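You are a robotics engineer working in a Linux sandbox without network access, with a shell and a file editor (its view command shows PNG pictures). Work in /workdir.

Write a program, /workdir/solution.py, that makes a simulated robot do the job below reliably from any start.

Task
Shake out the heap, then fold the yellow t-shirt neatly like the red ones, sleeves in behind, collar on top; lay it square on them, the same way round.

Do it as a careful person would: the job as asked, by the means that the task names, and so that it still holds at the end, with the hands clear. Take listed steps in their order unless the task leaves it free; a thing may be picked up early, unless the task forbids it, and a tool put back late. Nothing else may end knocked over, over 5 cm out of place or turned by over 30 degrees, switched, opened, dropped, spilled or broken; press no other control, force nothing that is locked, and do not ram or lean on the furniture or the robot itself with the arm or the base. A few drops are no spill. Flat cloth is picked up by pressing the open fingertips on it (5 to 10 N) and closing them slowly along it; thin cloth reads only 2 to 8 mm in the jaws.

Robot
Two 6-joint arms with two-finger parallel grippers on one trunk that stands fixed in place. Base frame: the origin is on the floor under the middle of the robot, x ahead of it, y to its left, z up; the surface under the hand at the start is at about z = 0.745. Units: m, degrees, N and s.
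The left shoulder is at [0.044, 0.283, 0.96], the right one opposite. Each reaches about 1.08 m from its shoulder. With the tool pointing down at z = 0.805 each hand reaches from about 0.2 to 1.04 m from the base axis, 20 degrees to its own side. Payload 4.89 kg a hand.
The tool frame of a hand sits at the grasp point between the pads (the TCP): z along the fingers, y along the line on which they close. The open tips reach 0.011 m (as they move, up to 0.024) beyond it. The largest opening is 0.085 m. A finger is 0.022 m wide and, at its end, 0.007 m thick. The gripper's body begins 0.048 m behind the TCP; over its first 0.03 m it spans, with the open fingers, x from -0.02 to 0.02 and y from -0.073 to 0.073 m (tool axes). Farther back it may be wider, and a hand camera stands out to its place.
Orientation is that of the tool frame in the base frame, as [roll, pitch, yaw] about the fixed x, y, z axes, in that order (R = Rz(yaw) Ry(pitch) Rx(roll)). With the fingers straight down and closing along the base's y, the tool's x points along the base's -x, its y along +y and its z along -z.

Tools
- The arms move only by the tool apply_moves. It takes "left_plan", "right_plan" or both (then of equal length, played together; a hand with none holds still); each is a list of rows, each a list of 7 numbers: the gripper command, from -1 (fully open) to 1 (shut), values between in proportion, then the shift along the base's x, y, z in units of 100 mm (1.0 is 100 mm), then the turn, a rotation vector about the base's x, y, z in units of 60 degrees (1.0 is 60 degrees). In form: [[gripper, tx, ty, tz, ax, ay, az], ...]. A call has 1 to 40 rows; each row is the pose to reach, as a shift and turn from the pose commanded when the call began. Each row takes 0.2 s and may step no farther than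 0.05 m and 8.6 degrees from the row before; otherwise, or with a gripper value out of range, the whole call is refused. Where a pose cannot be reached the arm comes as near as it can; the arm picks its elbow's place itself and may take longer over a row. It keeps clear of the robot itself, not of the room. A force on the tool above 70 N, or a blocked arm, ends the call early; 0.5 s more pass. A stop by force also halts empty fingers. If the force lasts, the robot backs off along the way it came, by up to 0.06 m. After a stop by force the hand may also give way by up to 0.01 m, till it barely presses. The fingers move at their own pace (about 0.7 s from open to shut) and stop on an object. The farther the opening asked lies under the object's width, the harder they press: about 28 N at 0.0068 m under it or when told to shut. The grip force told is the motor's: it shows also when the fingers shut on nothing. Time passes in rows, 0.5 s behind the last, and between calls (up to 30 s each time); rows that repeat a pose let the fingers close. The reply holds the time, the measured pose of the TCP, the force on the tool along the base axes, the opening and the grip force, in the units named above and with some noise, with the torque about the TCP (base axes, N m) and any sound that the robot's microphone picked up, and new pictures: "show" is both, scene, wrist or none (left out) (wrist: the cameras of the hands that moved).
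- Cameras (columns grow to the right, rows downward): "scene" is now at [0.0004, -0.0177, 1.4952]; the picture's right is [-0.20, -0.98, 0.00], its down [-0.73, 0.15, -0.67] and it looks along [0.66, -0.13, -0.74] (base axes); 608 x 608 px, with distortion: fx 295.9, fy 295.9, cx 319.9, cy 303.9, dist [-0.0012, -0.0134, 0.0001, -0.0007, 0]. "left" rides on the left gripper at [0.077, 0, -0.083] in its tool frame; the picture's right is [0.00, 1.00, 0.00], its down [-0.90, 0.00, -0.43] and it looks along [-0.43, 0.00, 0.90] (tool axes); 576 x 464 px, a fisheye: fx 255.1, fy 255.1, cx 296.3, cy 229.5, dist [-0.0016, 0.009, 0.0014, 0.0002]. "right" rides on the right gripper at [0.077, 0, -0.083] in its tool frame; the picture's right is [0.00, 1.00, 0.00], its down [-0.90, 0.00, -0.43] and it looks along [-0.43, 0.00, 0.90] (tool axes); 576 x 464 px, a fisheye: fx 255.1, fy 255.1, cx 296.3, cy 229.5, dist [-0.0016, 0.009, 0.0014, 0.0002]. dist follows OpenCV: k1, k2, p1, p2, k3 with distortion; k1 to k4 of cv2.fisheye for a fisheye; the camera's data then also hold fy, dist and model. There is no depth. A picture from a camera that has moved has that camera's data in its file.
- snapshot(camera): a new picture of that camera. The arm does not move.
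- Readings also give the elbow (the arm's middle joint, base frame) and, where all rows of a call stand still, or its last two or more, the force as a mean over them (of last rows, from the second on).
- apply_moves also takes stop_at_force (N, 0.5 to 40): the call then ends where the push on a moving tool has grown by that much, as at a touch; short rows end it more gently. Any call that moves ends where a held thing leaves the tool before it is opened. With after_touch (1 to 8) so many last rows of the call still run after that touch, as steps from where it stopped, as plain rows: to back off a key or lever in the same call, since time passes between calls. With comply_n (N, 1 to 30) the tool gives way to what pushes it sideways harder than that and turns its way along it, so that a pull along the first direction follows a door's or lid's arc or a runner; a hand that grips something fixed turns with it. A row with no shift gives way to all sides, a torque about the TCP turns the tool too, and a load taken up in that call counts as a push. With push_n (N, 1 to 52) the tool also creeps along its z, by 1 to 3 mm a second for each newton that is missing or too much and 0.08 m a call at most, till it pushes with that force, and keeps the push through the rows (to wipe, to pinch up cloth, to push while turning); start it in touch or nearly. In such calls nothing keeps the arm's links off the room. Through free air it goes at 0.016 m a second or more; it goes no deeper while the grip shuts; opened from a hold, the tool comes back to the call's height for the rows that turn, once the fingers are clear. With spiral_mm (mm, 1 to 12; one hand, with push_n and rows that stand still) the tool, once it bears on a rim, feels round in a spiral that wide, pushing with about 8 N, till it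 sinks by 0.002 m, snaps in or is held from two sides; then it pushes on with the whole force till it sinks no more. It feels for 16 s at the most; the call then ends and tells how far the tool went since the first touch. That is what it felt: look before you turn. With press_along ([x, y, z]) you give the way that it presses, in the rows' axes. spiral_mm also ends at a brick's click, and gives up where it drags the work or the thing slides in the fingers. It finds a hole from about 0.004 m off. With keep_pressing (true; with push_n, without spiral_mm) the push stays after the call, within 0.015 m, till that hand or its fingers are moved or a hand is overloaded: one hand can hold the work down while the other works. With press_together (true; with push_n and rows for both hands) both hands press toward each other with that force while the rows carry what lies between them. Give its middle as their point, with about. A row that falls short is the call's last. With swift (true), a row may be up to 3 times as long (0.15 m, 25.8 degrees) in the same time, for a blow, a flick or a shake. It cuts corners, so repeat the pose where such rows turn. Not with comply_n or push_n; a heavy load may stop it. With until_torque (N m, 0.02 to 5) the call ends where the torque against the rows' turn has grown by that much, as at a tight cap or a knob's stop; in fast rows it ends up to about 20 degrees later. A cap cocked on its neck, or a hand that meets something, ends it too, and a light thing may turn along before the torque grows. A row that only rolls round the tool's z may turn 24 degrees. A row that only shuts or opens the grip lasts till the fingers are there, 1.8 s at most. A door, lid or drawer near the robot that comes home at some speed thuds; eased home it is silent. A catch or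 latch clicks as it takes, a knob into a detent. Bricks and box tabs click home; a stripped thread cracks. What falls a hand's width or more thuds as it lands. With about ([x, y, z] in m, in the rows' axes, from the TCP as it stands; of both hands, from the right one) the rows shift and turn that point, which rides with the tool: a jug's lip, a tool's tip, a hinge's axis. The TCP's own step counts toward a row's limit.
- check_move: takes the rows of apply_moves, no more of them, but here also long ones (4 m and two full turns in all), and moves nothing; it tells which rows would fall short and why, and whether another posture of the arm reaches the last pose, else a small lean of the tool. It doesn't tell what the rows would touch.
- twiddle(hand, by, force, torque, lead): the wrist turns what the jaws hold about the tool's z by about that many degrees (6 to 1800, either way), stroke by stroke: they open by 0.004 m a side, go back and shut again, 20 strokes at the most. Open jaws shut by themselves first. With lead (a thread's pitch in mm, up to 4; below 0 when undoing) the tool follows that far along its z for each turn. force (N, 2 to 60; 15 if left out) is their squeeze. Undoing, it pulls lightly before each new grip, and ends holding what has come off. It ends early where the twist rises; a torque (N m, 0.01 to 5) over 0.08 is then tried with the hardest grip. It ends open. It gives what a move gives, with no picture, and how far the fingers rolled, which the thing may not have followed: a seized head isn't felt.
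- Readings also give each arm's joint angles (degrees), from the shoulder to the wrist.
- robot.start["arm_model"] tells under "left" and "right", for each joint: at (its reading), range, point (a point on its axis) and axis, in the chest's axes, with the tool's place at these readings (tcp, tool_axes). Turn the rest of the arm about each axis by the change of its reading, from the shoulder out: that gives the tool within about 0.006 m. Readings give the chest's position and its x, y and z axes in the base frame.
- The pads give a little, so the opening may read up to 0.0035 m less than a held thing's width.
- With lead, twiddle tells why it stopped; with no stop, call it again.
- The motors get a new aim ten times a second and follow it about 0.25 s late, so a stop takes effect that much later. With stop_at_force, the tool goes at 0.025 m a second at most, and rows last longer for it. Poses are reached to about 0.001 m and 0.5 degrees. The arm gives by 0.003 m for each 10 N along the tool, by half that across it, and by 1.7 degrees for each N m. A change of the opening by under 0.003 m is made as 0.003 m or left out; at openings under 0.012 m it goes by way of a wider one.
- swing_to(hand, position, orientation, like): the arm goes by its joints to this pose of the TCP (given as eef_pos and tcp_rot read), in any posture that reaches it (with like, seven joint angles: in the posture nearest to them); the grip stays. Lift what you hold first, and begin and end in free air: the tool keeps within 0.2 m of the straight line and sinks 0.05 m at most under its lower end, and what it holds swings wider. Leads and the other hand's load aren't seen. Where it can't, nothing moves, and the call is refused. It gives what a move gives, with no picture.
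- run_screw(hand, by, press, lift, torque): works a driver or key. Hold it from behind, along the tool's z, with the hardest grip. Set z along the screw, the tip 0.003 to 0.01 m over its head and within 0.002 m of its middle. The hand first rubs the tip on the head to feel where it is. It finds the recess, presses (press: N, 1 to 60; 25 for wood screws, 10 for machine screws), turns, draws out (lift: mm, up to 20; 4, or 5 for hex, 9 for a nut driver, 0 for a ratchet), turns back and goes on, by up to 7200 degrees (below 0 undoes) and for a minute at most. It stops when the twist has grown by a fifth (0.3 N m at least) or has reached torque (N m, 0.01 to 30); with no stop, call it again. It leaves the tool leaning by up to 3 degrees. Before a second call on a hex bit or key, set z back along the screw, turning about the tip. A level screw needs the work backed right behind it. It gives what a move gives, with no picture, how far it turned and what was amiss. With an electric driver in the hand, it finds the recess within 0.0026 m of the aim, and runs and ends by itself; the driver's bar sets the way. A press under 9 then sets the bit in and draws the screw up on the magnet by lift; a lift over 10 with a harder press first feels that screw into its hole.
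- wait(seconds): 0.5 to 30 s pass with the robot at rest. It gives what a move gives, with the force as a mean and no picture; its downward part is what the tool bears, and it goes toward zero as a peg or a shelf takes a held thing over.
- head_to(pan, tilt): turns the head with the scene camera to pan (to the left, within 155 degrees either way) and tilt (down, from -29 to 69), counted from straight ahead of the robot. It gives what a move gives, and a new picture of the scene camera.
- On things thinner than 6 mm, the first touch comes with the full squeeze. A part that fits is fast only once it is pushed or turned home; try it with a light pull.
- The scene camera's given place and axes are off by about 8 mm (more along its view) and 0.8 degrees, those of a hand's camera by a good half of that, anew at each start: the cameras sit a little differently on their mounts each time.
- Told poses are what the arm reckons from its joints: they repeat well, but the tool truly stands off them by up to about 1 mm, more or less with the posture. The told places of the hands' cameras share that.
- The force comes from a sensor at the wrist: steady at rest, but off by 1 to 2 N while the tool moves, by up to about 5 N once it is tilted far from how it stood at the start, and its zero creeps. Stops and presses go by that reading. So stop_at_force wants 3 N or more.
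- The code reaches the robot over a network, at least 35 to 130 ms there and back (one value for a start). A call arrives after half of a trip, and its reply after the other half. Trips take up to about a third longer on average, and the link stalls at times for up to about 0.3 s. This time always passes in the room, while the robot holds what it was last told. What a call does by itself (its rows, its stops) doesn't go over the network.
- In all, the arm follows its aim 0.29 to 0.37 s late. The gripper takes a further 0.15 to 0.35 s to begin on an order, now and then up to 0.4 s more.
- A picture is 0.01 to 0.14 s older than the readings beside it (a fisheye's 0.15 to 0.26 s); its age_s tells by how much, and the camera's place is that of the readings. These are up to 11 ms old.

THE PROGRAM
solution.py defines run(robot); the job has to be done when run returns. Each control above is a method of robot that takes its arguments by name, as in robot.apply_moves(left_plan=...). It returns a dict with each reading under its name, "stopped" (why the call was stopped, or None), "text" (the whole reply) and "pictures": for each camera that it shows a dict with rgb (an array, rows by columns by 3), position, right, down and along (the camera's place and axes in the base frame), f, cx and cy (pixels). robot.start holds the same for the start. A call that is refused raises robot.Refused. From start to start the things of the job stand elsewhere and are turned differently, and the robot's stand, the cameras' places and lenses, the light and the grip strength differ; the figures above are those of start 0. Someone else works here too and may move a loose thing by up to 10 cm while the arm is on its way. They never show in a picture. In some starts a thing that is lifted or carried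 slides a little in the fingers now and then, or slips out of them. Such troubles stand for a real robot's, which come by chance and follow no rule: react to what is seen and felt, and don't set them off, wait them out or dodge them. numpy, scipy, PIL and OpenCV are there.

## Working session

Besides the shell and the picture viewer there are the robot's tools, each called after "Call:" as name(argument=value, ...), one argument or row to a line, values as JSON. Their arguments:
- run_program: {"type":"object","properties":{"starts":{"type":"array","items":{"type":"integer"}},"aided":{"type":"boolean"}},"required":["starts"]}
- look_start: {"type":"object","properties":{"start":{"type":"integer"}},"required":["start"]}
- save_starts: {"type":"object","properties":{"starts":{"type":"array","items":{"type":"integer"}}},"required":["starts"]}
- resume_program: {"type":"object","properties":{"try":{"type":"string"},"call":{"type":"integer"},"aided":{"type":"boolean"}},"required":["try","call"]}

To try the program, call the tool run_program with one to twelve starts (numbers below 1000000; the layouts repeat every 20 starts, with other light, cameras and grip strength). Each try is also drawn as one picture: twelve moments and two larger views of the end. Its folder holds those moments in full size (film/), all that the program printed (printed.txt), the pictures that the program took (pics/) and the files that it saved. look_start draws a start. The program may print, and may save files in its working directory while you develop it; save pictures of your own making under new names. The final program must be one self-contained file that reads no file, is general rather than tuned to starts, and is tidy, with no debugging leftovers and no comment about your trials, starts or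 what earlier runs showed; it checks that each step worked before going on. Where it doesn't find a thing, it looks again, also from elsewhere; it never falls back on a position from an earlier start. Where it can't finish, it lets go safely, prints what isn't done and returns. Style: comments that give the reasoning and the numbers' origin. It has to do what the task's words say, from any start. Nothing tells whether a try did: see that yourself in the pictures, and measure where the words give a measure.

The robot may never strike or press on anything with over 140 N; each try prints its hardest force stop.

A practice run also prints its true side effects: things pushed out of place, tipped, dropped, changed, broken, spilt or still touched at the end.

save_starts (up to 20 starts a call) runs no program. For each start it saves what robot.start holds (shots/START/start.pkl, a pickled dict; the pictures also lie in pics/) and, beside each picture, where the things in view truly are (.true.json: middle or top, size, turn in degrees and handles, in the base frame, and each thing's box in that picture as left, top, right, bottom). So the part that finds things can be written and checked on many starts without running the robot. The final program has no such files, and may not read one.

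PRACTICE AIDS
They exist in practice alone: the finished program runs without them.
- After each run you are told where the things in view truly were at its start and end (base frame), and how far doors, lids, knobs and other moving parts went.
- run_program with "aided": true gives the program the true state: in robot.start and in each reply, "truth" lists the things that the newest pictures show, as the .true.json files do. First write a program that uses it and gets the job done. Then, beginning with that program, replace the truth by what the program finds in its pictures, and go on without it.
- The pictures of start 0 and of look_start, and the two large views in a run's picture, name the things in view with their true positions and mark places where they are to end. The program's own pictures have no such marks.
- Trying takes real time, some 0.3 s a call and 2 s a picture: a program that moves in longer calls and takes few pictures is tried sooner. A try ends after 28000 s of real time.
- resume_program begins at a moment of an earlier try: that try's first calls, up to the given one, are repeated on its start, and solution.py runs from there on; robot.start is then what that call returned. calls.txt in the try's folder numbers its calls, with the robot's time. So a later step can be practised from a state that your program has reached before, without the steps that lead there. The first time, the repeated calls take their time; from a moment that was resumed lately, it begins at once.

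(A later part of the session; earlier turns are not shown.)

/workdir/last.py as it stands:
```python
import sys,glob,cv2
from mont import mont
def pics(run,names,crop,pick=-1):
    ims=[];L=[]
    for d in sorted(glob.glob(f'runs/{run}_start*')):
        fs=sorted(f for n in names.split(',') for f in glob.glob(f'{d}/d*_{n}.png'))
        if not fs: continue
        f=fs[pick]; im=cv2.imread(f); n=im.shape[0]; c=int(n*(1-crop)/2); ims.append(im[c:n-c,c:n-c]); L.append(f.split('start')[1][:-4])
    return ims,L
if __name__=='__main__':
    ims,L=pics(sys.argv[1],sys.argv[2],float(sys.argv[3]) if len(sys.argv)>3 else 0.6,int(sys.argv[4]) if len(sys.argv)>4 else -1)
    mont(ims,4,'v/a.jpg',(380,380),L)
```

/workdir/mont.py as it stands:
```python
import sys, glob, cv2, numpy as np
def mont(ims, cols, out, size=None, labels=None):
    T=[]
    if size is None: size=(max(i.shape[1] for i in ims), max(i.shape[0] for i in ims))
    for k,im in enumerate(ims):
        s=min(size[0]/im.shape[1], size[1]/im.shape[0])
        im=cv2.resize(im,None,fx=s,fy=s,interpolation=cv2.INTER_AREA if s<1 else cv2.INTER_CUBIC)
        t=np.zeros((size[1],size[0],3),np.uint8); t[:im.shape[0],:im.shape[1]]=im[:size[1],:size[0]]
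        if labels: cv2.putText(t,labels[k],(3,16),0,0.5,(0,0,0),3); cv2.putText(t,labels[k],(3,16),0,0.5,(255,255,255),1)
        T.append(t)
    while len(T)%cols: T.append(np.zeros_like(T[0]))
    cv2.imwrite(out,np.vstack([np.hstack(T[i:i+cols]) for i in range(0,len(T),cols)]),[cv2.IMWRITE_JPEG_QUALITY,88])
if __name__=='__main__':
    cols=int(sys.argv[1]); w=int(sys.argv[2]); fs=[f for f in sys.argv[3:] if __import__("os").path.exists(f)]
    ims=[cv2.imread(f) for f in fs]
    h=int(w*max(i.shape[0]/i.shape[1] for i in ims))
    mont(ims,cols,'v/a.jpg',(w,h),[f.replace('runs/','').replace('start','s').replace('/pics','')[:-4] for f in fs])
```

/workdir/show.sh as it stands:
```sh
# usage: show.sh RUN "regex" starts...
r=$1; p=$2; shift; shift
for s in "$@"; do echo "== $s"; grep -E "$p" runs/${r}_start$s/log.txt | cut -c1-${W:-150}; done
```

Call:
run_program(
  starts=[1000,1001,1002,1003,1004,1005,1006,1007,1008,1009,1010,1011],
)

```text
start 1000: the program ran to its end; ended at 253 s after 99 calls; force stops 0; side effects: none; picture: runs/044_start1000/film.png
truly, at the start (base frame, m): yellow t-shirt middle [0.667, -0.001, 0.777], its own corners (two of the hem, then the upper outer ends) [[0.635, 0.05, 0.746], [0.692, 0.011, 0.746], [0.681, -0.107, 0.748], [0.639, -0.036, 0.746]], the middle of its top edge [0.639, -0.023, 0.804], 18% lying open; folded red t-shirt middle [0.543, -0.503, 0.776], turned -98.0 degrees; folded red t-shirt middle [0.553, -0.507, 0.755], turned -100.0 degrees; switch base leaflet middle [0.979, 0.362, 1.213], turned -90.0 degrees
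truly, at the end (base frame, m): yellow t-shirt middle [0.547, -0.507, 0.797], its own corners (two of the hem, then the upper outer ends) [[0.68, -0.482, 0.79], [0.671, -0.581, 0.783], [0.546, -0.55, 0.796], [0.548, -0.473, 0.793]], the middle of its top edge [0.647, -0.527, 0.793], 29% lying open; folded red t-shirt middle [0.543, -0.503, 0.776], turned -98.0 degrees; folded red t-shirt middle [0.553, -0.507, 0.755], turned -100.0 degrees
truly, parts that move: white mailer left inner wall turns from 90 (shut) to 0 (open) degrees: 0 at the start, 0 to 0 on the way, 0 at the end
The yellow shirt lies folded on the pile.

start 1001: the program ran to its end; ended at 501 s after 192 calls; force stops 0; side effects: none; picture: runs/044_start1001/film.png
truly, at the start (base frame, m): yellow t-shirt middle [0.79, 0.119, 0.777], its own corners (two of the hem, then the upper outer ends) [[0.768, 0.175, 0.746], [0.817, 0.126, 0.746], [0.784, 0.012, 0.749], [0.756, 0.09, 0.746]], the middle of its top edge [0.758, 0.103, 0.804], 18% lying open; folded red t-shirt middle [0.675, -0.451, 0.776], turned -103.0 degrees; folded red t-shirt middle [0.685, -0.453, 0.755], turned -105.0 degrees
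truly, at the end (base frame, m): yellow t-shirt middle [0.674, -0.448, 0.798], its own corners (two of the hem, then the upper outer ends) [[0.814, -0.422, 0.787], [0.774, -0.505, 0.795], [0.651, -0.531, 0.801], [0.708, -0.363, 0.794]], the middle of its top edge [0.785, -0.464, 0.804], 28% lying open; folded red t-shirt middle [0.676, -0.451, 0.776], turned -103.0 degrees; folded red t-shirt middle [0.685, -0.453, 0.755], turned -105.0 degrees
truly, parts that move: white mailer left inner wall turns from 90 (shut) to 0 (open) degrees: 0 at the start, 0 to 0 on the way, 0 at the end
Setback in carry: the shirt is not folded neatly
The yellow shirt lies folded on the pile.

start 1002: the program ran to its end; ended at 265 s after 105 calls; force stops 0; side effects: none; picture: runs/044_start1002/film.png
truly, at the start (base frame, m): yellow t-shirt middle [0.743, -0.102, 0.777], its own corners (two of the hem, then the upper outer ends) [[0.712, -0.05, 0.746], [0.768, -0.091, 0.746], [0.753, -0.209, 0.749], [0.713, -0.136, 0.746]], the middle of its top edge [0.713, -0.123, 0.804], 18% lying open; folded red t-shirt middle [0.666, -0.529, 0.776], turned -116.0 degrees; folded red t-shirt middle [0.676, -0.524, 0.755], turned -118.0 degrees
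truly, at the end (base frame, m): yellow t-shirt middle [0.661, -0.51, 0.796], its own corners (two of the hem, then the upper outer ends) [[0.808, -0.489, 0.793], [0.726, -0.62, 0.795], [0.6, -0.587, 0.804], [0.727, -0.418, 0.776]], the middle of its top edge [0.756, -0.568, 0.793], 30% lying open; folded red t-shirt middle [0.665, -0.532, 0.776], turned -116.0 degrees; folded red t-shirt middle [0.676, -0.524, 0.755], turned -118.0 degrees
truly, parts that move: white mailer left inner wall turns from 90 (shut) to 0 (open) degrees: 0 at the start, 0 to 0 on the way, 0 at the end
The yellow shirt lies folded on the pile.

start 1003: the program ran to its end; ended at 253 s after 101 calls; force stops 0; side effects: none; picture: runs/044_start1003/film.png
truly, at the start (base frame, m): yellow t-shirt middle [0.736, -0.114, 0.777], its own corners (two of the hem, then the upper outer ends) [[0.697, -0.067, 0.746], [0.759, -0.098, 0.746], [0.765, -0.216, 0.749], [0.713, -0.152, 0.746]], the middle of its top edge [0.711, -0.139, 0.804], 18% lying open; folded red t-shirt middle [0.628, -0.582, 0.776], turned -62.0 degrees; folded red t-shirt middle [0.634, -0.573, 0.755], turned -65.0 degrees
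truly, at the end (base frame, m): yellow t-shirt middle [0.623, -0.588, 0.797], its own corners (two of the hem, then the upper outer ends) [[0.729, -0.504, 0.796], [0.771, -0.589, 0.792], [0.653, -0.598, 0.794], [0.595, -0.531, 0.795]], the middle of its top edge [0.717, -0.552, 0.792], 29% lying open; folded red t-shirt middle [0.628, -0.582, 0.776], turned -62.0 degrees; folded red t-shirt middle [0.634, -0.573, 0.755], turned -65.0 degrees
truly, parts that move: white mailer left inner wall turns from 90 (shut) to 0 (open) degrees: 0 at the start, 0 to 0 on the way, 0 at the end
The yellow shirt lies folded on the pile.

start 1004: the program ran to its end; ended at 248 s after 95 calls; force stops 0; side effects: none; picture: runs/044_start1004/film.png
truly, at the start (base frame, m): yellow t-shirt middle [0.601, -0.05, 0.777], its own corners (two of the hem, then the upper outer ends) [[0.591, 0.01, 0.746], [0.628, -0.048, 0.746], [0.574, -0.153, 0.748], [0.561, -0.072, 0.746]], the middle of its top edge [0.566, -0.059, 0.804], 18% lying open; switch base leaflet middle [0.879, 0.362, 1.213], turned -90.0 degrees
truly, at the end (base frame, m): yellow t-shirt middle [0.477, -0.567, 0.798], its own corners (two of the hem, then the upper outer ends) [[0.616, -0.536, 0.792], [0.535, -0.652, 0.8], [0.498, -0.608, 0.794], [0.496, -0.477, 0.797]], the middle of its top edge [0.583, -0.617, 0.788], 29% lying open; folded red t-shirt middle [0.479, -0.57, 0.776], turned -114.0 degrees; folded red t-shirt middle [0.489, -0.566, 0.755], turned -117.0 degrees
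truly, parts that move: white mailer left inner wall turns from 90 (shut) to 0 (open) degrees: 0 at the start, 0 to 0 on the way, 0 at the end
The yellow shirt lies folded on the pile.

start 1005: the program ran to its end; ended at 238 s after 96 calls; force stops 0; side effects: none; picture: runs/044_start1005/film.png
truly, at the start (base frame, m): yellow t-shirt middle [0.602, 0.034, 0.777], its own corners (two of the hem, then the upper outer ends) [[0.575, 0.089, 0.746], [0.627, 0.044, 0.746], [0.605, -0.072, 0.748], [0.57, 0.003, 0.746]], the middle of its top edge [0.571, 0.016, 0.804], 18% lying open; switch base leaflet middle [0.929, 0.412, 1.213], turned -90.0 degrees
truly, at the end (base frame, m): yellow t-shirt middle [0.554, -0.433, 0.798], its own corners (two of the hem, then the upper outer ends) [[0.652, -0.376, 0.796], [0.7, -0.439, 0.789], [0.608, -0.495, 0.803], [0.561, -0.411, 0.794]], the middle of its top edge [0.652, -0.407, 0.792], 28% lying open; folded red t-shirt middle [0.551, -0.432, 0.776], turned -72.0 degrees; folded red t-shirt middle [0.56, -0.419, 0.755], turned -74.0 degrees
truly, parts that move: white mailer left inner wall turns from 90 (shut) to 0 (open) degrees: 0 at the start, 0 to 0 on the way, 0 at the end
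The yellow shirt lies folded on the pile.

start 1006: the program ran to its end; ended at 244 s after 95 calls; force stops 0; side effects: none; picture: runs/044_start1006/film.png
truly, at the start (base frame, m): yellow t-shirt middle [0.724, 0.041, 0.777], its own corners (two of the hem, then the upper outer ends) [[0.718, 0.102, 0.746], [0.751, 0.041, 0.746], [0.688, -0.059, 0.748], [0.682, 0.023, 0.746]], the middle of its top edge [0.688, 0.035, 0.804], 18% lying open; folded red t-shirt middle [0.67, -0.473, 0.776], turned -77.0 degrees; folded red t-shirt middle [0.68, -0.46, 0.755], turned -79.0 degrees
truly, at the end (base frame, m): yellow t-shirt middle [0.665, -0.474, 0.798], its own corners (two of the hem, then the upper outer ends) [[0.782, -0.406, 0.791], [0.787, -0.469, 0.796], [0.676, -0.536, 0.807], [0.646, -0.436, 0.795]], the middle of its top edge [0.767, -0.45, 0.803], 26% lying open; folded red t-shirt middle [0.67, -0.473, 0.776], turned -77.0 degrees; folded red t-shirt middle [0.68, -0.46, 0.755], turned -79.0 degrees
truly, parts that move: white mailer left inner wall turns from 90 (shut) to 0 (open) degrees: 0 at the start, 0 to 0 on the way, 0 at the end
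The yellow shirt lies folded on the pile.

start 1007: the program ran to its end; ended at 257 s after 96 calls; force stops 0; side effects: none; picture: runs/044_start1007/film.png
truly, at the start (base frame, m): yellow t-shirt middle [0.665, 0.096, 0.777], its own corners (two of the hem, then the upper outer ends) [[0.64, 0.151, 0.746], [0.691, 0.105, 0.746], [0.665, -0.011, 0.749], [0.632, 0.065, 0.746]], the middle of its top edge [0.634, 0.078, 0.804], 18% lying open; folded red t-shirt middle [0.611, -0.389, 0.776], turned -60.0 degrees; folded red t-shirt middle [0.617, -0.381, 0.755], turned -63.0 degrees
truly, at the end (base frame, m): yellow t-shirt middle [0.605, -0.392, 0.797], its own corners (two of the hem, then the upper outer ends) [[0.7, -0.308, 0.797], [0.735, -0.384, 0.796], [0.66, -0.438, 0.796], [0.568, -0.332, 0.798]], the middle of its top edge [0.704, -0.333, 0.794], 28% lying open; folded red t-shirt middle [0.611, -0.389, 0.776], turned -60.0 degrees; folded red t-shirt middle [0.617, -0.381, 0.755], turned -63.0 degrees
truly, parts that move: white mailer left inner wall turns from 90 (shut) to 0 (open) degrees: 0 at the start, 0 to 0 on the way, 0 at the end
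The yellow shirt lies folded on the pile.

start 1008: the program ran to its end; ended at 240 s after 91 calls; force stops 0; side effects: none; picture: runs/044_start1008/film.png
truly, at the start (base frame, m): yellow t-shirt middle [0.538, 0.04, 0.777], its own corners (two of the hem, then the upper outer ends) [[0.513, 0.096, 0.746], [0.563, 0.048, 0.746], [0.536, -0.067, 0.749], [0.504, 0.009, 0.746]], the middle of its top edge [0.506, 0.023, 0.804], 18% lying open; switch base leaflet middle [0.829, 0.412, 1.213], turned -90.0 degrees; green shorts middle [0.851, 0.014, 0.776], its own corners (two of the hem, then the upper outer ends) [[0.888, -0.017, 0.746], [0.925, 0.08, 0.747], [0.734, 0.08, 0.747], [0.809, -0.039, 0.747]], the middle of its top edge [0.75, -0.072, 0.746], 22% lying open
truly, at the end (base frame, m): yellow t-shirt middle [0.451, -0.508, 0.798], its own corners (two of the hem, then the upper outer ends) [[0.573, -0.451, 0.792], [0.59, -0.536, 0.8], [0.454, -0.57, 0.795], [0.424, -0.443, 0.796]], the middle of its top edge [0.552, -0.478, 0.795], 28% lying open; folded red t-shirt middle [0.455, -0.507, 0.776], turned -75.0 degrees; folded red t-shirt middle [0.465, -0.494, 0.755], turned -78.0 degrees
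truly, parts that move: white mailer left inner wall turns from 90 (shut) to 0 (open) degrees: 0 at the start, 0 to 0 on the way, 0 at the end
The yellow shirt lies folded on the pile.

start 1009: the program ran to its end; ended at 741 s after 286 calls; force stops 0; side effects: child tee is still touched; picture: runs/044_start1009/film.png
truly, at the start (base frame, m): yellow t-shirt middle [0.771, -0.343, 0.777], its own corners (two of the hem, then the upper outer ends) [[0.77, -0.282, 0.746], [0.798, -0.345, 0.746], [0.728, -0.441, 0.749], [0.729, -0.358, 0.746]], the middle of its top edge [0.735, -0.347, 0.804], 18% lying open
truly, at the end (base frame, m): yellow t-shirt middle [0.699, -0.85, 0.797], its own corners (two of the hem, then the upper outer ends) [[0.782, -0.742, 0.79], [0.798, -0.886, 0.788], [0.736, -0.817, 0.793], [0.724, -0.808, 0.795]], the middle of its top edge [0.801, -0.798, 0.79], 29% lying open; folded red t-shirt middle [0.703, -0.851, 0.776], turned -62.0 degrees; folded red t-shirt middle [0.709, -0.842, 0.755], turned -64.0 degrees
truly, parts that move: white mailer left inner wall turns from 90 (shut) to 0 (open) degrees: 0 at the start, 0 to 0 on the way, 0 at the end
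Setback in pat_flat: the shirt is not folded neatly
cut short

start 1010: the program ran to its end; ended at 262 s after 96 calls; force stops 0; side effects: none; picture: runs/044_start1010/film.png
truly, at the start (base frame, m): yellow t-shirt middle [0.61, 0.264, 0.777], its own corners (two of the hem, then the upper outer ends) [[0.597, 0.324, 0.746], [0.637, 0.267, 0.746], [0.585, 0.16, 0.749], [0.57, 0.242, 0.746]], the middle of its top edge [0.575, 0.254, 0.804], 18% lying open; folded red t-shirt middle [0.428, -0.213, 0.776], turned -104.0 degrees; folded red t-shirt middle [0.438, -0.214, 0.755], turned -107.0 degrees
truly, at the end (base frame, m): yellow t-shirt middle [0.417, -0.225, 0.797], its own corners (two of the hem, then the upper outer ends) [[0.554, -0.235, 0.796], [0.521, -0.343, 0.784], [0.382, -0.289, 0.796], [0.423, -0.169, 0.795]], the middle of its top edge [0.508, -0.259, 0.794], 28% lying open; folded red t-shirt middle [0.428, -0.213, 0.776], turned -105.0 degrees; folded red t-shirt middle [0.438, -0.214, 0.755], turned -107.0 degrees
truly, parts that move: white mailer left inner wall turns from 90 (shut) to 0 (open) degrees: 0 at the start, 0 to 0 on the way, 0 at the end
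The yellow shirt lies folded on the pile.

start 1011: the program ran to its end; ended at 259 s after 97 calls; force stops 0; side effects: none; picture: runs/044_start1011/film.png
truly, at the start (base frame, m): yellow t-shirt middle [0.69, 0.034, 0.777], its own corners (two of the hem, then the upper outer ends) [[0.649, 0.079, 0.746], [0.712, 0.05, 0.746], [0.722, -0.068, 0.749], [0.668, -0.006, 0.746]], the middle of its top edge [0.665, 0.008, 0.804], 18% lying open; folded red t-shirt middle [0.59, -0.472, 0.776], turned -81.0 degrees; folded red t-shirt middle [0.602, -0.461, 0.755], turned -84.0 degrees
truly, at the end (base frame, m): yellow t-shirt middle [0.586, -0.473, 0.798], its own corners (two of the hem, then the upper outer ends) [[0.698, -0.428, 0.801], [0.712, -0.519, 0.797], [0.598, -0.514, 0.793], [0.575, -0.42, 0.806]], the middle of its top edge [0.698, -0.453, 0.799], 28% lying open; folded red t-shirt middle [0.59, -0.472, 0.776], turned -81.0 degrees; folded red t-shirt middle [0.602, -0.461, 0.755], turned -84.0 degrees
truly, parts that move: white mailer left inner wall turns from 90 (shut) to 0 (open) degrees: 0 at the start, 0 to 0 on the way, 0 at the end
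The yellow shirt lies folded on the pile.
```

```bash
cd /workdir; cat fin.py | head -40; python3 last.py 044 final 0.8; for s in 1000 1001 1002 1003 1004 1005 1006 1007 1008 1009 1010 1011; do echo $s $(grep -E "^packet" runs/044_start$s/log.txt | tail -1 | cut -c1-130) $(grep "  off" runs/044_start$s/log.txt | tail -1); done
```

```text
import sys,glob,re,ast,numpy as np
for r in sys.argv[1:]:
  for d in sorted(glob.glob(f'runs/{r}_start*')):
    L=open(d+'/log.txt').read().split('\n')
    tr=[l for l in L if l.startswith('TRUTH final')]; tk=[l for l in L if l.startswith('tracked')]; pk=[l for l in L if l.startswith('packet')]; off=[l for l in L if l.startswith('  off')]
    if not tr or not tk or not off: continue
    o,up=[np.array(ast.literal_eval(x)) for x in re.findall(r'\[[^\]]*\]',tk[-1])]
    red=re.findall(r'RED (\[[^\]]*\])',' '.join(L)); ot=np.array(ast.literal_eval(red[-1]))
    left=np.array([-up[1],up[0]]); box=np.array(ast.literal_eval(tr[-1].split('box ')[1])); neck=np.array(ast.literal_eval(re.findall(r'\]\] (\[[^\]]*\]) box',tr[-1])[0]))
    xy=lambda p:np.c_[(p[...,:2]-ot)@left,(p[...,:2]-ot)@up]
    q=xy(box); print(d[5:],'err',(o-ot).round(3),'x',q[:,0].min().round(3),q[:,0].max().round(3),'y',q[:,1].min().round(3),q[:,1].max().round(3),'neck',xy(neck[None])[0].round(3),tr[-1].split()[5],'|',' '.join(pk[-1].split()[3:10]),off[-1][2:])
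1000 packet [0.549, -0.508] -1.275 [0.22, 0.241] out 0.008 fill 0.965 print [-0.003, -0.067] off 0.01 [-0.001, 0.0]
1001 packet [0.678, -0.445] 0.559 [0.22, 0.231] out 0.009 fill 0.935 print [0.004, -0.06] off 0.014 [0.005, -0.001]
1002 packet [0.662, -0.513] 1.124 [0.226, 0.23] out 0.005 fill 0.944 print [0.002, -0.052] off 0.023 [0.01, -0.007]
1003 packet [0.63, -0.587] -2.83 [0.202, 0.241] out 0.005 fill 0.967 print [-0.005, -0.068] off 0.015 [0.001, 0.003]
1004 packet [0.478, -0.567] 3.579 [0.222, 0.238] out 0.007 fill 0.972 print [-0.005, -0.048] off 0.02 [0.007, -0.0]
1005 packet [0.555, -0.434] 5.604 [0.207, 0.234] out 0.008 fill 0.951 print [0.009, -0.059] off 0.014 [-0.002, 0.001]
1006 packet [0.668, -0.467] -0.306 [0.199, 0.233] out 0.005 fill 0.953 print [-0.003, -0.062] off 0.006 [0.003, 0.001]
1007 packet [0.611, -0.392] -1.569 [0.207, 0.236] out 0.007 fill 0.992 print [0.01, -0.056] off 0.005 [-0.001, -0.0]
1008 packet [0.454, -0.505] -0.415 [0.21, 0.237] out 0.005 fill 0.954 print [0.006, -0.064] off 0.01 [0.005, 0.005]
1009 packet [0.706, -0.849] 3.396 [0.242, 0.218] out 0.01 fill 0.943 print [0.009, -0.048] off 0.024 [-0.0, 0.003]
1010 packet [0.422, -0.226] -4.581 [0.202, 0.234] out 0.005 fill 0.958 print [0.012, -0.07] off 0.026 [-0.016, -0.001]
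1011 packet [0.59, -0.471] -1.361 [0.215, 0.233] out 0.005 fill 0.963 print [0.004, -0.056] off 0.012 [0.005, 0.005]
```

View /workdir/v/a.jpg

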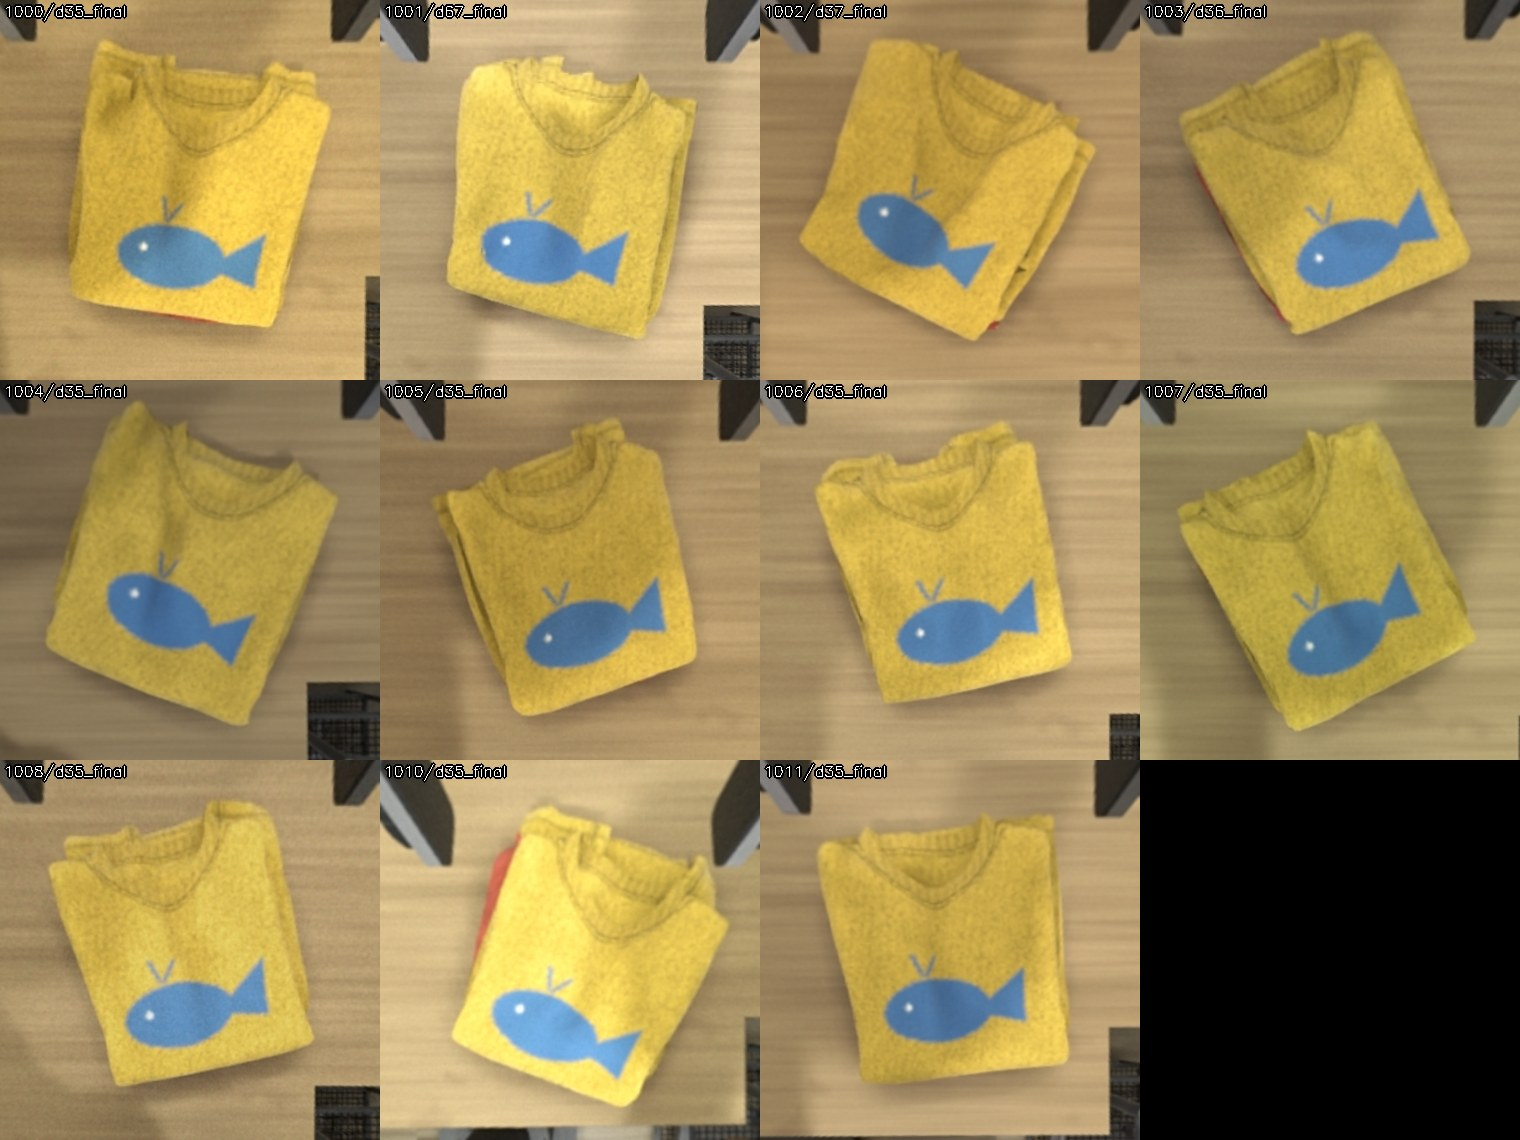

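```bash
cd /workdir; W=170 sh show.sh 044 "STEP|SETBACK|^packet|  off|landing|  tow|strip|  pull" 1001 1009 | grep -vE "STEP (survey|pat|squ|carry|fold_in)"; W=170 sh show.sh 044 "^packet|  off|landing|  tow|^pile|tracked|^table" 1010 1002; python3 - <<'EOF'
import cv2,glob,re
from mont import mont
ims=[];L=[]
for s,n in ((1001,6),(1009,18)):
    fs=[f for f in sorted(glob.glob(f'runs/044_start{s}/d*.png'),key=lambda f:int(f.split('/d')[1].split('_')[0])) if re.search('fold_|carry|stack',f)]
    for f in fs[1:n+1]:
        im=cv2.imread(f); m=im.shape[0]; c=int(m*(.17 if 'fold' in f else .25)); ims.append(im[c:m-c,c:m-c]); L.append(f[14:-4])
mont(ims,6,'v/a.jpg',(315,315),L)
EOF
```

```text
== 1001
STEP shake_out 14.2
STEP lay_flat 73.8
STEP fold_left_side 107.4
  pull 0.0
STEP fold_right_side 128.6
strip [0.947, -0.005] [-0.998, -0.059] [0.188, 0.49] [0.179, 0.187, 0.194, 0.193, 0.191, 0.187, 0.186, 0.181] 0.099
  pull 0 0.0 [array([8., 0.]), array([5.65685425, 5.65685425])]
packet [0.84, 0.02] 21.727 [0.258, 0.223] out 0.022 fill 0.828 print [-0.007, -0.043]
SETBACK carry Spoilt('the shirt is not folded neatly')
STEP shake_out 180.4
STEP lay_flat 341.5
STEP fold_left_side 369.4
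  pull 0.0
STEP fold_right_side 389.6
strip [0.947, -0.011] [-0.999, 0.036] [0.193, 0.488] [0.201, 0.205, 0.207, 0.2, 0.191, 0.185, 0.185, 0.182] 0.104
  pull 0 0.001 [array([ 5.65685425, -5.65685425]), array([5.65685425, 5.65685425])]
packet [0.826, -0.006] 14.963 [0.202, 0.239] out 0.013 fill 0.975 print [0.014, -0.05]
  landing [0.0, 0.0] 0.0 slant 30.0
packet [0.682, -0.446] -1.836 [0.222, 0.229] out 0.009 fill 0.925 print [-0.001, -0.063]
  off 0.019 [0.007, 0.003]
packet [0.678, -0.445] 0.559 [0.22, 0.231] out 0.009 fill 0.935 print [0.004, -0.06]
  off 0.014 [0.005, -0.001]
== 1009
STEP shake_out 15.8
STEP lay_flat 85.5
STEP fold_left_side 120.9
  pull 0.073
STEP fold_right_side 157.2
strip [0.942, -0.311] [-0.995, -0.097] [0.194, 0.489] [0.214, 0.212, 0.206, 0.2, 0.195, 0.189, 0.183, 0.179] 0.108
  pull 0.105 0.0 [array([ 21.65063509, -12.5       ]), array([0., 0.])]
packet [0.712, -0.341] -19.875 [0.215, 0.233] out 0.004 fill 0.972 print [0.011, -0.051]
  landing [0.3, 0.002] 0.0 slant 10.0
packet [0.573, -0.576] 0.892 [0.219, 0.228] out 0.005 fill 0.961 print [0.01, -0.054]
  off 0.312 [0.304, 0.012]
  tow [-0.304, -0.017] -0.892 -0.017 0.0 [0.125, -0.273]
packet [0.703, -0.852] -0.624 [0.238, 0.22] out 0.009 fill 0.938 print [0.001, -0.049]
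  off 0.018 [-0.002, 0.001]
packet [0.702, -0.853] -0.399 [0.236, 0.224] out 0.01 fill 0.94 print [0.001, -0.048]
SETBACK pat_flat Spoilt('the shirt is not folded neatly')
STEP shake_out 320.8
STEP lay_flat 487.9
STEP fold_left_side 527.1
  pull 0.074
STEP fold_right_side 561.7
strip [0.931, -0.305] [-0.992, -0.126] [0.207, 0.485] [0.219, 0.228, 0.219, 0.212, 0.207, 0.2, 0.196, 0.188] 0.115
strip [0.963, -0.302] [-0.991, -0.131] [0.204, 0.488] [0.211, 0.221, 0.216, 0.21, 0.205, 0.199, 0.195, 0.187] 0.111
  pull 0.105 0.038 [array([ 21.65063509, -12.5       ]), array([0., 0.])]
packet [0.742, -0.337] -15.152 [0.225, 0.231] out 0.007 fill 0.963 print [0.013, -0.047]
  landing [0.285, -0.001] -0.0 slant 10.0
packet [0.576, -0.595] -1.468 [0.232, 0.232] out 0.006 fill 0.97 print [0.017, -0.051]
  off 0.3 [0.285, 0.002]
  tow [-0.285, 0.005] 1.468 0.005 0.006 [0.126, -0.251]
packet [0.706, -0.849] 3.396 [0.242, 0.218] out 0.01 fill 0.943 print [0.009, -0.048]
  off 0.024 [-0.0, 0.003]
== 1010
table [0.249, 0.422] -1.0
pile [0.421, -0.208] [0.966, -0.257] [0.204, 0.229] [0.012, -0.057]
pile [0.43, -0.223] [0.963, -0.269] [0.204, 0.227] [0.012, -0.057]
table [0.253, 0.422] -1.0 bias [-0.008, -0.005] pile [0.426, -0.215]
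packet [0.617, 0.163] 15.669 [0.195, 0.231] out 0.003 fill 0.997 print [0.008, -0.055]
pile [0.425, -0.215] [0.964, -0.267] [0.202, 0.225] [0.011, -0.056]
  landing [0.0, 0.0] 0.0 slant 0.0
tracked [0.426, -0.215] [0.956, -0.292]
packet [0.423, -0.23] -3.673 [0.204, 0.235] out 0.007 fill 0.943 print [0.014, -0.07]
  off 0.023 [-0.015, 0.001]
tracked [0.428, -0.211] [0.956, -0.292]
packet [0.422, -0.226] -4.581 [0.202, 0.234] out 0.005 fill 0.958 print [0.012, -0.07]
  off 0.026 [-0.016, -0.001]
== 1002
table [0.402, 0.063] 0.0
pile [0.663, -0.531] [0.892, -0.453] [0.205, 0.228] [0.008, -0.059]
pile [0.667, -0.53] [0.893, -0.449] [0.203, 0.228] [0.009, -0.06]
table [0.398, 0.067] 0.0 bias [0.001, -0.002] pile [0.665, -0.531]
packet [0.777, -0.153] 26.668 [0.212, 0.235] out 0.011 fill 0.972 print [0.007, -0.046]
pile [0.662, -0.531] [0.887, -0.461] [0.204, 0.227] [0.008, -0.058]
  landing [0.039, -0.01] -0.0 slant 30.0
tracked [0.661, -0.529] [0.887, -0.461]
packet [0.673, -0.495] 3.364 [0.204, 0.228] out 0.007 fill 0.968 print [0.013, -0.056]
  off 0.042 [0.035, -0.005]
  tow [-0.035, 0.003] -3.364 0.003 0.028 [-0.012, -0.022]
tracked [0.663, -0.525] [0.887, -0.461]
packet [0.666, -0.514] 0.131 [0.223, 0.227] out 0.007 fill 0.947 print [-0.0, -0.053]
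  off 0.021 [0.011, -0.003]
tracked [0.663, -0.525] [0.887, -0.461]
packet [0.662, -0.513] 1.124 [0.226, 0.23] out 0.005 fill 0.944 print [0.002, -0.052]
  off 0.023 [0.01, -0.007]
```

View /workdir/v/a.jpg

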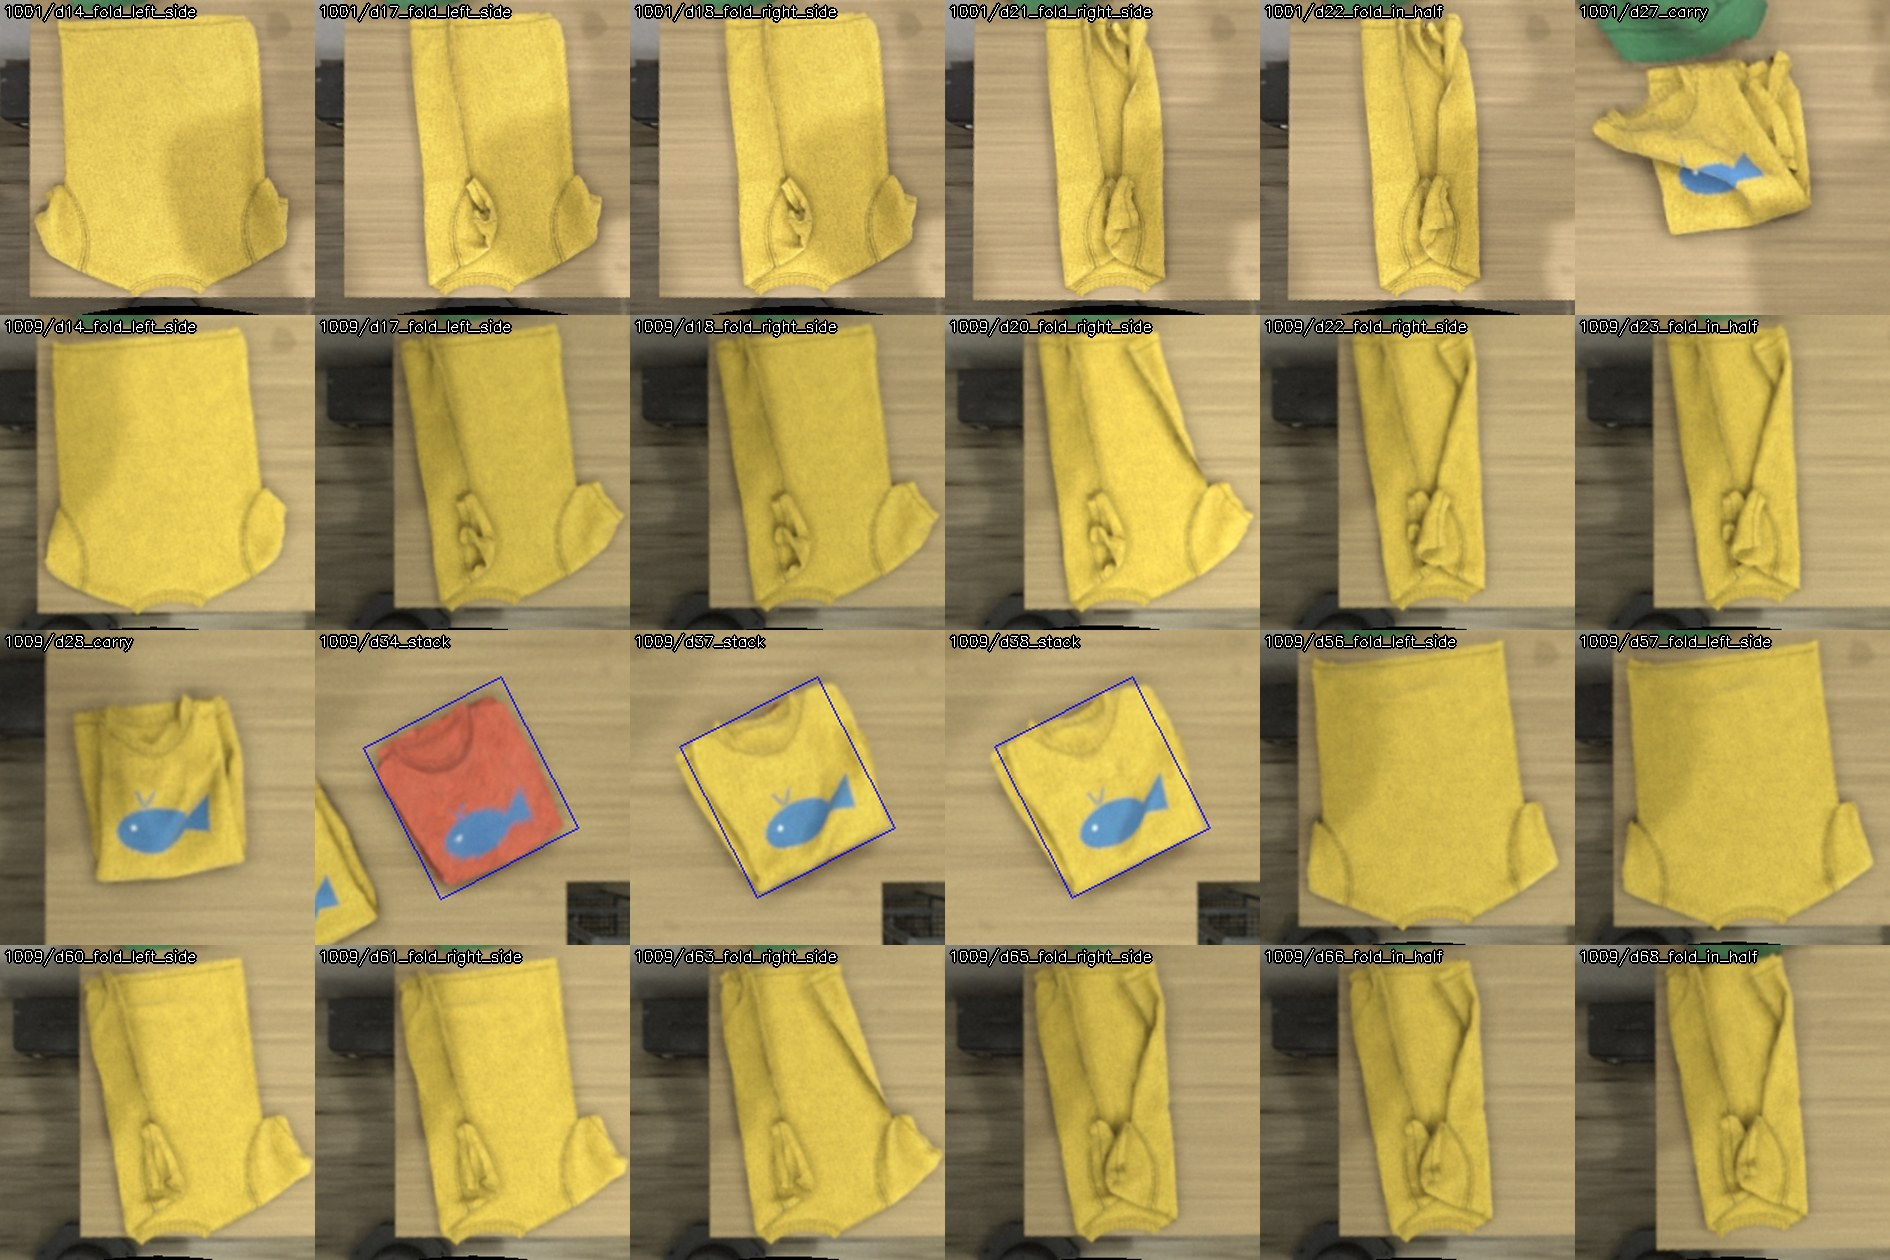

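```bash
cd /workdir; sed -n '/STEP fold_right_side 128/,/STEP shake_out/p' runs/044_start1001/log.txt | cut -c1-200; python3 fin.py 031 032 033 034 | cut -c1-175
```

```text
STEP fold_right_side 128.6
  side 1 0.02 0.17
  side 1 0.38 0.217
  choice 0.548 0.392 ['left', 'right'] {'crowd': (0.4, 0)} skew 0.0
   mv48 t=134.2 r=840 18 ('l', [0.5724, -0.2115, 0.8431], [11, -11], [0.6, 0.4, 0.1], 0.0353) ('r', [0.9267, -0.152, 0.8418], [20, 1], [-1.1, 0.5, 1.2], 0.0353)  
  aim [-0.0, 0.006]
  aim [-0.0, 0.007]
   mv49 t=135.5 r=841 2 ('l', [0.5708, -0.2101, 0.8008], [15, 1], [-0.4, 0.1, -0.2], 0.0353) ('r', [0.9269, -0.1454, 0.8001], [20, 1], [-0.7, 0.2, 1.6], 0.0353)  
   mv50 t=137.4 r=855 2 ('l', [0.5708, -0.2103, 0.7718], [15, 1], [-0.6, 0.2, 4.1], 0.0353) ('r', [0.9266, -0.1454, 0.7724], [20, 1], [-0.7, 0.3, 5.2], 0.0356)  
   mv51 t=143.1 r=915 1 ('l', [0.5713, -0.2095, 0.773], [15, 1], [-0.3, 1.9, 6.2], 0.0052) ('r', [0.9269, -0.1444, 0.7735], [20, 1], [-1.6, 0.6, 5.7], 0.004)  
   mv52 t=146.5 r=949 13 ('l', [0.5689, -0.0445, 0.7831], [0, 0], [0.7, -0.5, 1.2], 0.0052) ('r', [0.9236, -0.1037, 0.7823], [8, 0], [-0.4, 0.0, 1.0], 0.004)  
   mv53 t=148.2 r=963 1 ('l', [0.5689, -0.0446, 0.7828], [0, 0], [0.3, -0.3, 0.2], 0.02) ('r', [0.9234, -0.1035, 0.7836], [8, 0], [-0.3, -0.2, 0.4], 0.02)  
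   mv54 t=149.5 r=974 3 ('l', [0.5668, -0.0104, 0.8076], [0, 0], [0.0, -0.2, 0.0], 0.02) ('r', [0.9164, -0.0382, 0.7948], [16, 0], [-0.6, 0.0, 1.0], 0.02)  
   mv55 t=153.4 r=992 15 ('l', [0.5962, 0.3405, 1.0935], [0, 0], [0.2, -0.7, -0.3], 0.0851) ('r', [0.6936, -0.0321, 1.1436], [5, 3], [-0.2, 0.1, -0.2], 0.0851)  
  side 1 0.029 0.092
  side 1 0.38 0.105
STEP fold_in_half 153.4
strip [0.947, -0.005] [-0.998, -0.059] [0.188, 0.49] [0.179, 0.187, 0.194, 0.193, 0.191, 0.187, 0.186, 0.181] 0.099
  choice 0.104 0.0 ['left', 'right'] {} skew 0.0
   mv56 t=158.3 r=999 16 ('l', [0.4884, 0.0415, 0.8442], [0, 0], [-0.3, -0.2, -0.3], 0.0403) ('r', [0.5007, -0.1048, 0.8446], [0, 5], [0.1, 0.5, 0.1], 0.0403)  
  aim [0.005, -0.004]
  aim [0.002, -0.005]
   mv57 t=159.5 r=999 2 ('l', [0.4937, 0.0382, 0.7998], [0, 0], [0.1, -0.6, -0.2], 0.0403) ('r', [0.5031, -0.1091, 0.8004], [0, 5], [0.1, 0.3, -0.2], 0.0403)  
   mv58 t=161.4 r=1009 2 ('l', [0.4938, 0.0382, 0.7713], [0, 0], [-0.6, 0.4, 4.0], 0.0403) ('r', [0.5037, -0.1092, 0.7716], [0, 5], [-0.5, -0.1, 4.2], 0.0409)  
   mv59 t=164.3 r=1040 1 ('l', [0.4937, 0.0378, 0.7728], [0, 0], [1.7, 0.9, 6.5], 0.0023) ('r', [0.5039, -0.1089, 0.7734], [0, 5], [0.8, 0.4, 7.1], 0.0043)  
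  pull 0 0.0 [array([8., 0.]), array([5.65685425, 5.65685425])]
   mv60 t=168.1 r=1082 14 ('l', [0.8274, 0.0576, 0.8756], [0, 0], [0.2, -0.3, -0.6], 0.0023) ('r', [0.8362, -0.0909, 0.8754], [0, 8], [0.0, 0.6, -0.4], 0.0043)  
  hem [(np.float64(-0.002), True), (np.float64(-0.001), True), (np.float64(-0.001), True)] 0.008 True 0.003
  hem [(np.float64(-0.009), True), (np.float64(-0.021), True), (np.float64(-0.01), True)] -0.002 True 0.003
   mv61 t=169.7 r=1102 4 ('l', [0.8729, 0.0663, 0.789], [6, 6], [-0.5, -0.3, 0.2], 0.0023) ('r', [0.884, -0.0801, 0.7889], [0, 8], [-0.4, 0.3, 1.3], 0.0043)  
   mv62 t=171.3 r=1118 1 ('l', [0.8728, 0.0664, 0.7908], [6, 6], [0.2, -0.3, -0.5], 0.0223) ('r', [0.884, -0.0801, 0.7901], [0, 8], [0.3, 0.8, 0.2], 0.0223)  
   mv63 t=172.8 r=1133 3 ('l', [0.9341, 0.0729, 0.8055], [16, 0], [-0.8, -0.4, -0.3], 0.0223) ('r', [0.9447, -0.0772, 0.8037], [11, 11], [-0.8, 0.9, 0.3], 0.0223)  
STEP carry 172.8
   mv64 t=177.5 r=1157 19 ('l', [0.5961, 0.3402, 1.0936], [0, 0], [-0.5, 0.1, -1.0], 0.0851) ('r', [0.7797, -0.0513, 1.1429], [11, 5], [-0.2, 0.7, -0.2], 0.0848)  
packet [0.84, 0.02] 21.727 [0.258, 0.223] out 0.022 fill 0.828 print [-0.007, -0.043]
SETBACK carry Spoilt('the shirt is not folded neatly')
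   mv65 t=179.5 r=1159 1 ('l', [0.5964, 0.3402, 1.0937], [0, 0], [-0.1, -0.2, -1.0], 0.04) ('r', [0.7796, -0.0514, 1.1431], [11, 5], [-0.5, 0.7, -0.3], 0.0403)  
   mv66 t=180.4 r=1159 1 ('l', [0.5964, 0.3402, 1.0936], [0, 0], [0.1, 0.2, -1.1], 0.04) ('r', [0.7796, -0.0514, 1.1431], [11, 5], [-0.5, 0.6, -0.1], 0.0403)  
STEP shake_out 180.4
031_start21 err [0.005 0.   ] x -0.118 0.101 y -0.11 0.13 neck [0.002 0.098] 0.823 | -1.26 [0.241, 0.239] out 0.014 fill 0.929 off 0.018 [-0.001, 0.001]
031_start22 err [-0.001  0.009] x -0.094 0.131 y -0.114 0.121 neck [0.026 0.097] 0.822 | 0.193 [0.224, 0.233] out 0.006 fill 0.975 off 0.017 [0.007, -0.0]
031_start24 err [0.    0.005] x -0.096 0.111 y -0.111 0.116 neck [0.037 0.108] 0.824 | 3.186 [0.222, 0.234] out 0.007 fill 0.932 off 0.024 [0.008, 0.003]
031_start28 err [-0.004 -0.003] x -0.111 0.101 y -0.118 0.12 neck [0.016 0.104] 0.826 | -1.88 [0.228, 0.233] out 0.005 fill 0.944 off 0.016 [0.001, -0.001]
031_start29 err [-0.005  0.003] x -0.081 0.127 y -0.117 0.112 neck [-0.006  0.09 ] 0.827 | -4.062 [0.215, 0.226] out 0.008 fill 0.927 off 0.021 [0.011, -0.002]
031_start35 err [-0.005  0.   ] x -0.103 0.126 y -0.118 0.108 neck [-0.001  0.092] 0.824 | 0.612 [0.231, 0.229] out 0.004 fill 0.954 off 0.021 [0.007, -0.002]
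031_start36 err [-0.002  0.003] x -0.109 0.122 y -0.114 0.113 neck [0.014 0.103] 0.824 | -0.275 [0.227, 0.23] out 0.005 fill 0.961 off 0.013 [0.006, -0.003]
031_start37 err [-0.003  0.   ] x -0.099 0.126 y -0.116 0.109 neck [0.042 0.098] 0.822 | 6.115 [0.213, 0.233] out 0.006 fill 0.979 off 0.028 [0.013, -0.001]
031_start38 err [-0.001 -0.001] x -0.101 0.137 y -0.117 0.11 neck [0.008 0.117] 0.822 | 1.369 [0.236, 0.236] out 0.008 fill 0.936 off 0.031 [0.014, -0.001]
031_start69 err [-0.002  0.001] x -0.105 0.116 y -0.103 0.1 neck [-0.02   0.095] 0.836 | 3.876 [0.232, 0.223] out 0.004 fill 0.919 off 0.022 [-0.002, 0.006]
032_start109 err [-0.004  0.002] x -0.089 0.107 y -0.115 0.117 neck [-0.024  0.091] 0.822 | -0.202 [0.199, 0.225] out 0.004 fill 0.894 off 0.007 [0.004, 0.003]
032_start40 err [-0.003  0.   ] x -0.115 0.097 y -0.114 0.128 neck [0.004 0.103] 0.822 | 1.082 [0.212, 0.234] out 0.007 fill 0.961 off 0.006 [-0.001, 0.001]
032_start43 err [-0.002 -0.001] x -0.115 0.084 y -0.114 0.133 neck [-0.007  0.092] 0.816 | -0.615 [0.193, 0.236] out 0.005 fill 0.979 off 0.016 [-0.011, 0.003]
032_start46 err [0.002 0.002] x -0.095 0.096 y -0.115 0.132 neck [0.012 0.099] 0.819 | 2.22 [0.207, 0.246] out 0.006 fill 0.968 off 0.014 [0.002, 0.004]
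032_start47 err [-0.001 -0.003] x -0.101 0.123 y -0.124 0.131 neck [0.023 0.092] 0.82 | 6.773 [0.215, 0.234] out 0.005 fill 0.959 off 0.019 [0.001, 0.001]
032_start50 err [ 0.004 -0.001] x -0.128 0.099 y -0.12 0.133 neck [-0.021  0.097] 0.818 | -3.867 [0.219, 0.237] out 0.007 fill 0.942 off 0.026 [-0.012, -0.002]
032_start51 err [-0.004 -0.002] x -0.102 0.105 y -0.115 0.115 neck [0.005 0.105] 0.819 | 0.227 [0.206, 0.233] out 0.004 fill 0.964 off 0.004 [0.003, 0.0]
032_start52 err [-0.002 -0.001] x -0.102 0.094 y -0.116 0.124 neck [-0.008  0.104] 0.82 | 2.184 [0.214, 0.238] out 0.003 fill 0.952 off 0.015 [0.006, -0.004]
032_start53 err [-0.002 -0.002] x -0.105 0.093 y -0.116 0.125 neck [-0.003  0.104] 0.818 | -0.783 [0.2, 0.243] out 0.002 fill 0.998 off 0.011 [-0.001, 0.004]
032_start78 err [0.001 0.003] x -0.098 0.117 y -0.118 0.124 neck [0.005 0.096] 0.82 | 1.765 [0.204, 0.237] out 0.006 fill 0.968 off 0.01 [0.005, -0.002]
033_start129 err [-0.009  0.012] x -0.092 0.127 y -0.109 0.103 neck [0.007 0.108] 0.82 | 1.156 [0.227, 0.228] out 0.005 fill 0.936 off 0.012 [-0.001, 0.001]
033_start149 err [-0.002 -0.001] x -0.114 0.119 y -0.114 0.115 neck [-0.006  0.101] 0.818 | -1.048 [0.221, 0.226] out 0.004 fill 0.943 off 0.011 [0.001, 0.001]
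033_start189 err [-0.005  0.009] x -0.106 0.132 y -0.108 0.099 neck [-0.002  0.105] 0.82 | 1.264 [0.228, 0.22] out 0.005 fill 0.932 off 0.014 [-0.001, -0.001]
033_start65 err [-0.005 -0.006] x -0.112 0.091 y -0.12 0.126 neck [0.006 0.089] 0.82 | -0.778 [0.201, 0.242] out 0.005 fill 0.989 off 0.013 [-0.001, 0.004]
033_start98 err [0.003 0.002] x -0.095 0.115 y -0.112 0.123 neck [0.01  0.101] 0.827 | 0.422 [0.222, 0.243] out 0.006 fill 0.949 off 0.017 [0.01, 0.001]
034_start115 err [-0.009  0.001] x -0.102 0.102 y -0.121 0.106 neck [0.006 0.09 ] 0.835 | 3.275 [0.218, 0.229] out 0.013 fill 0.941 off 0.015 [-0.001, -0.001]
034_start209 err [-0.01   0.011] x -0.104 0.125 y -0.111 0.112 neck [0.002 0.113] 0.821 | 0.292 [0.234, 0.233] out 0.005 fill 0.966 off 0.019 [-0.006, 0.001]
034_start57 err [-0.007 -0.002] x -0.101 0.098 y -0.122 0.11 neck [0.002 0.092] 0.823 | -0.818 [0.217, 0.228] out 0.012 fill 0.94 off 0.014 [0.006, -0.003]
034_start62 err [-0.003 -0.001] x -0.101 0.113 y -0.119 0.11 neck [0.005 0.088] 0.82 | -1.496 [0.229, 0.241] out 0.011 fill 0.942 off 0.017 [0.003, -0.003]
034_start80 err [ 0.005 -0.001] x -0.107 0.093 y -0.111 0.133 neck [0.016 0.1  ] 0.818 | 0.611 [0.209, 0.24] out 0.01 fill 0.965 off 0.012 [-0.002, 0.005]
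```

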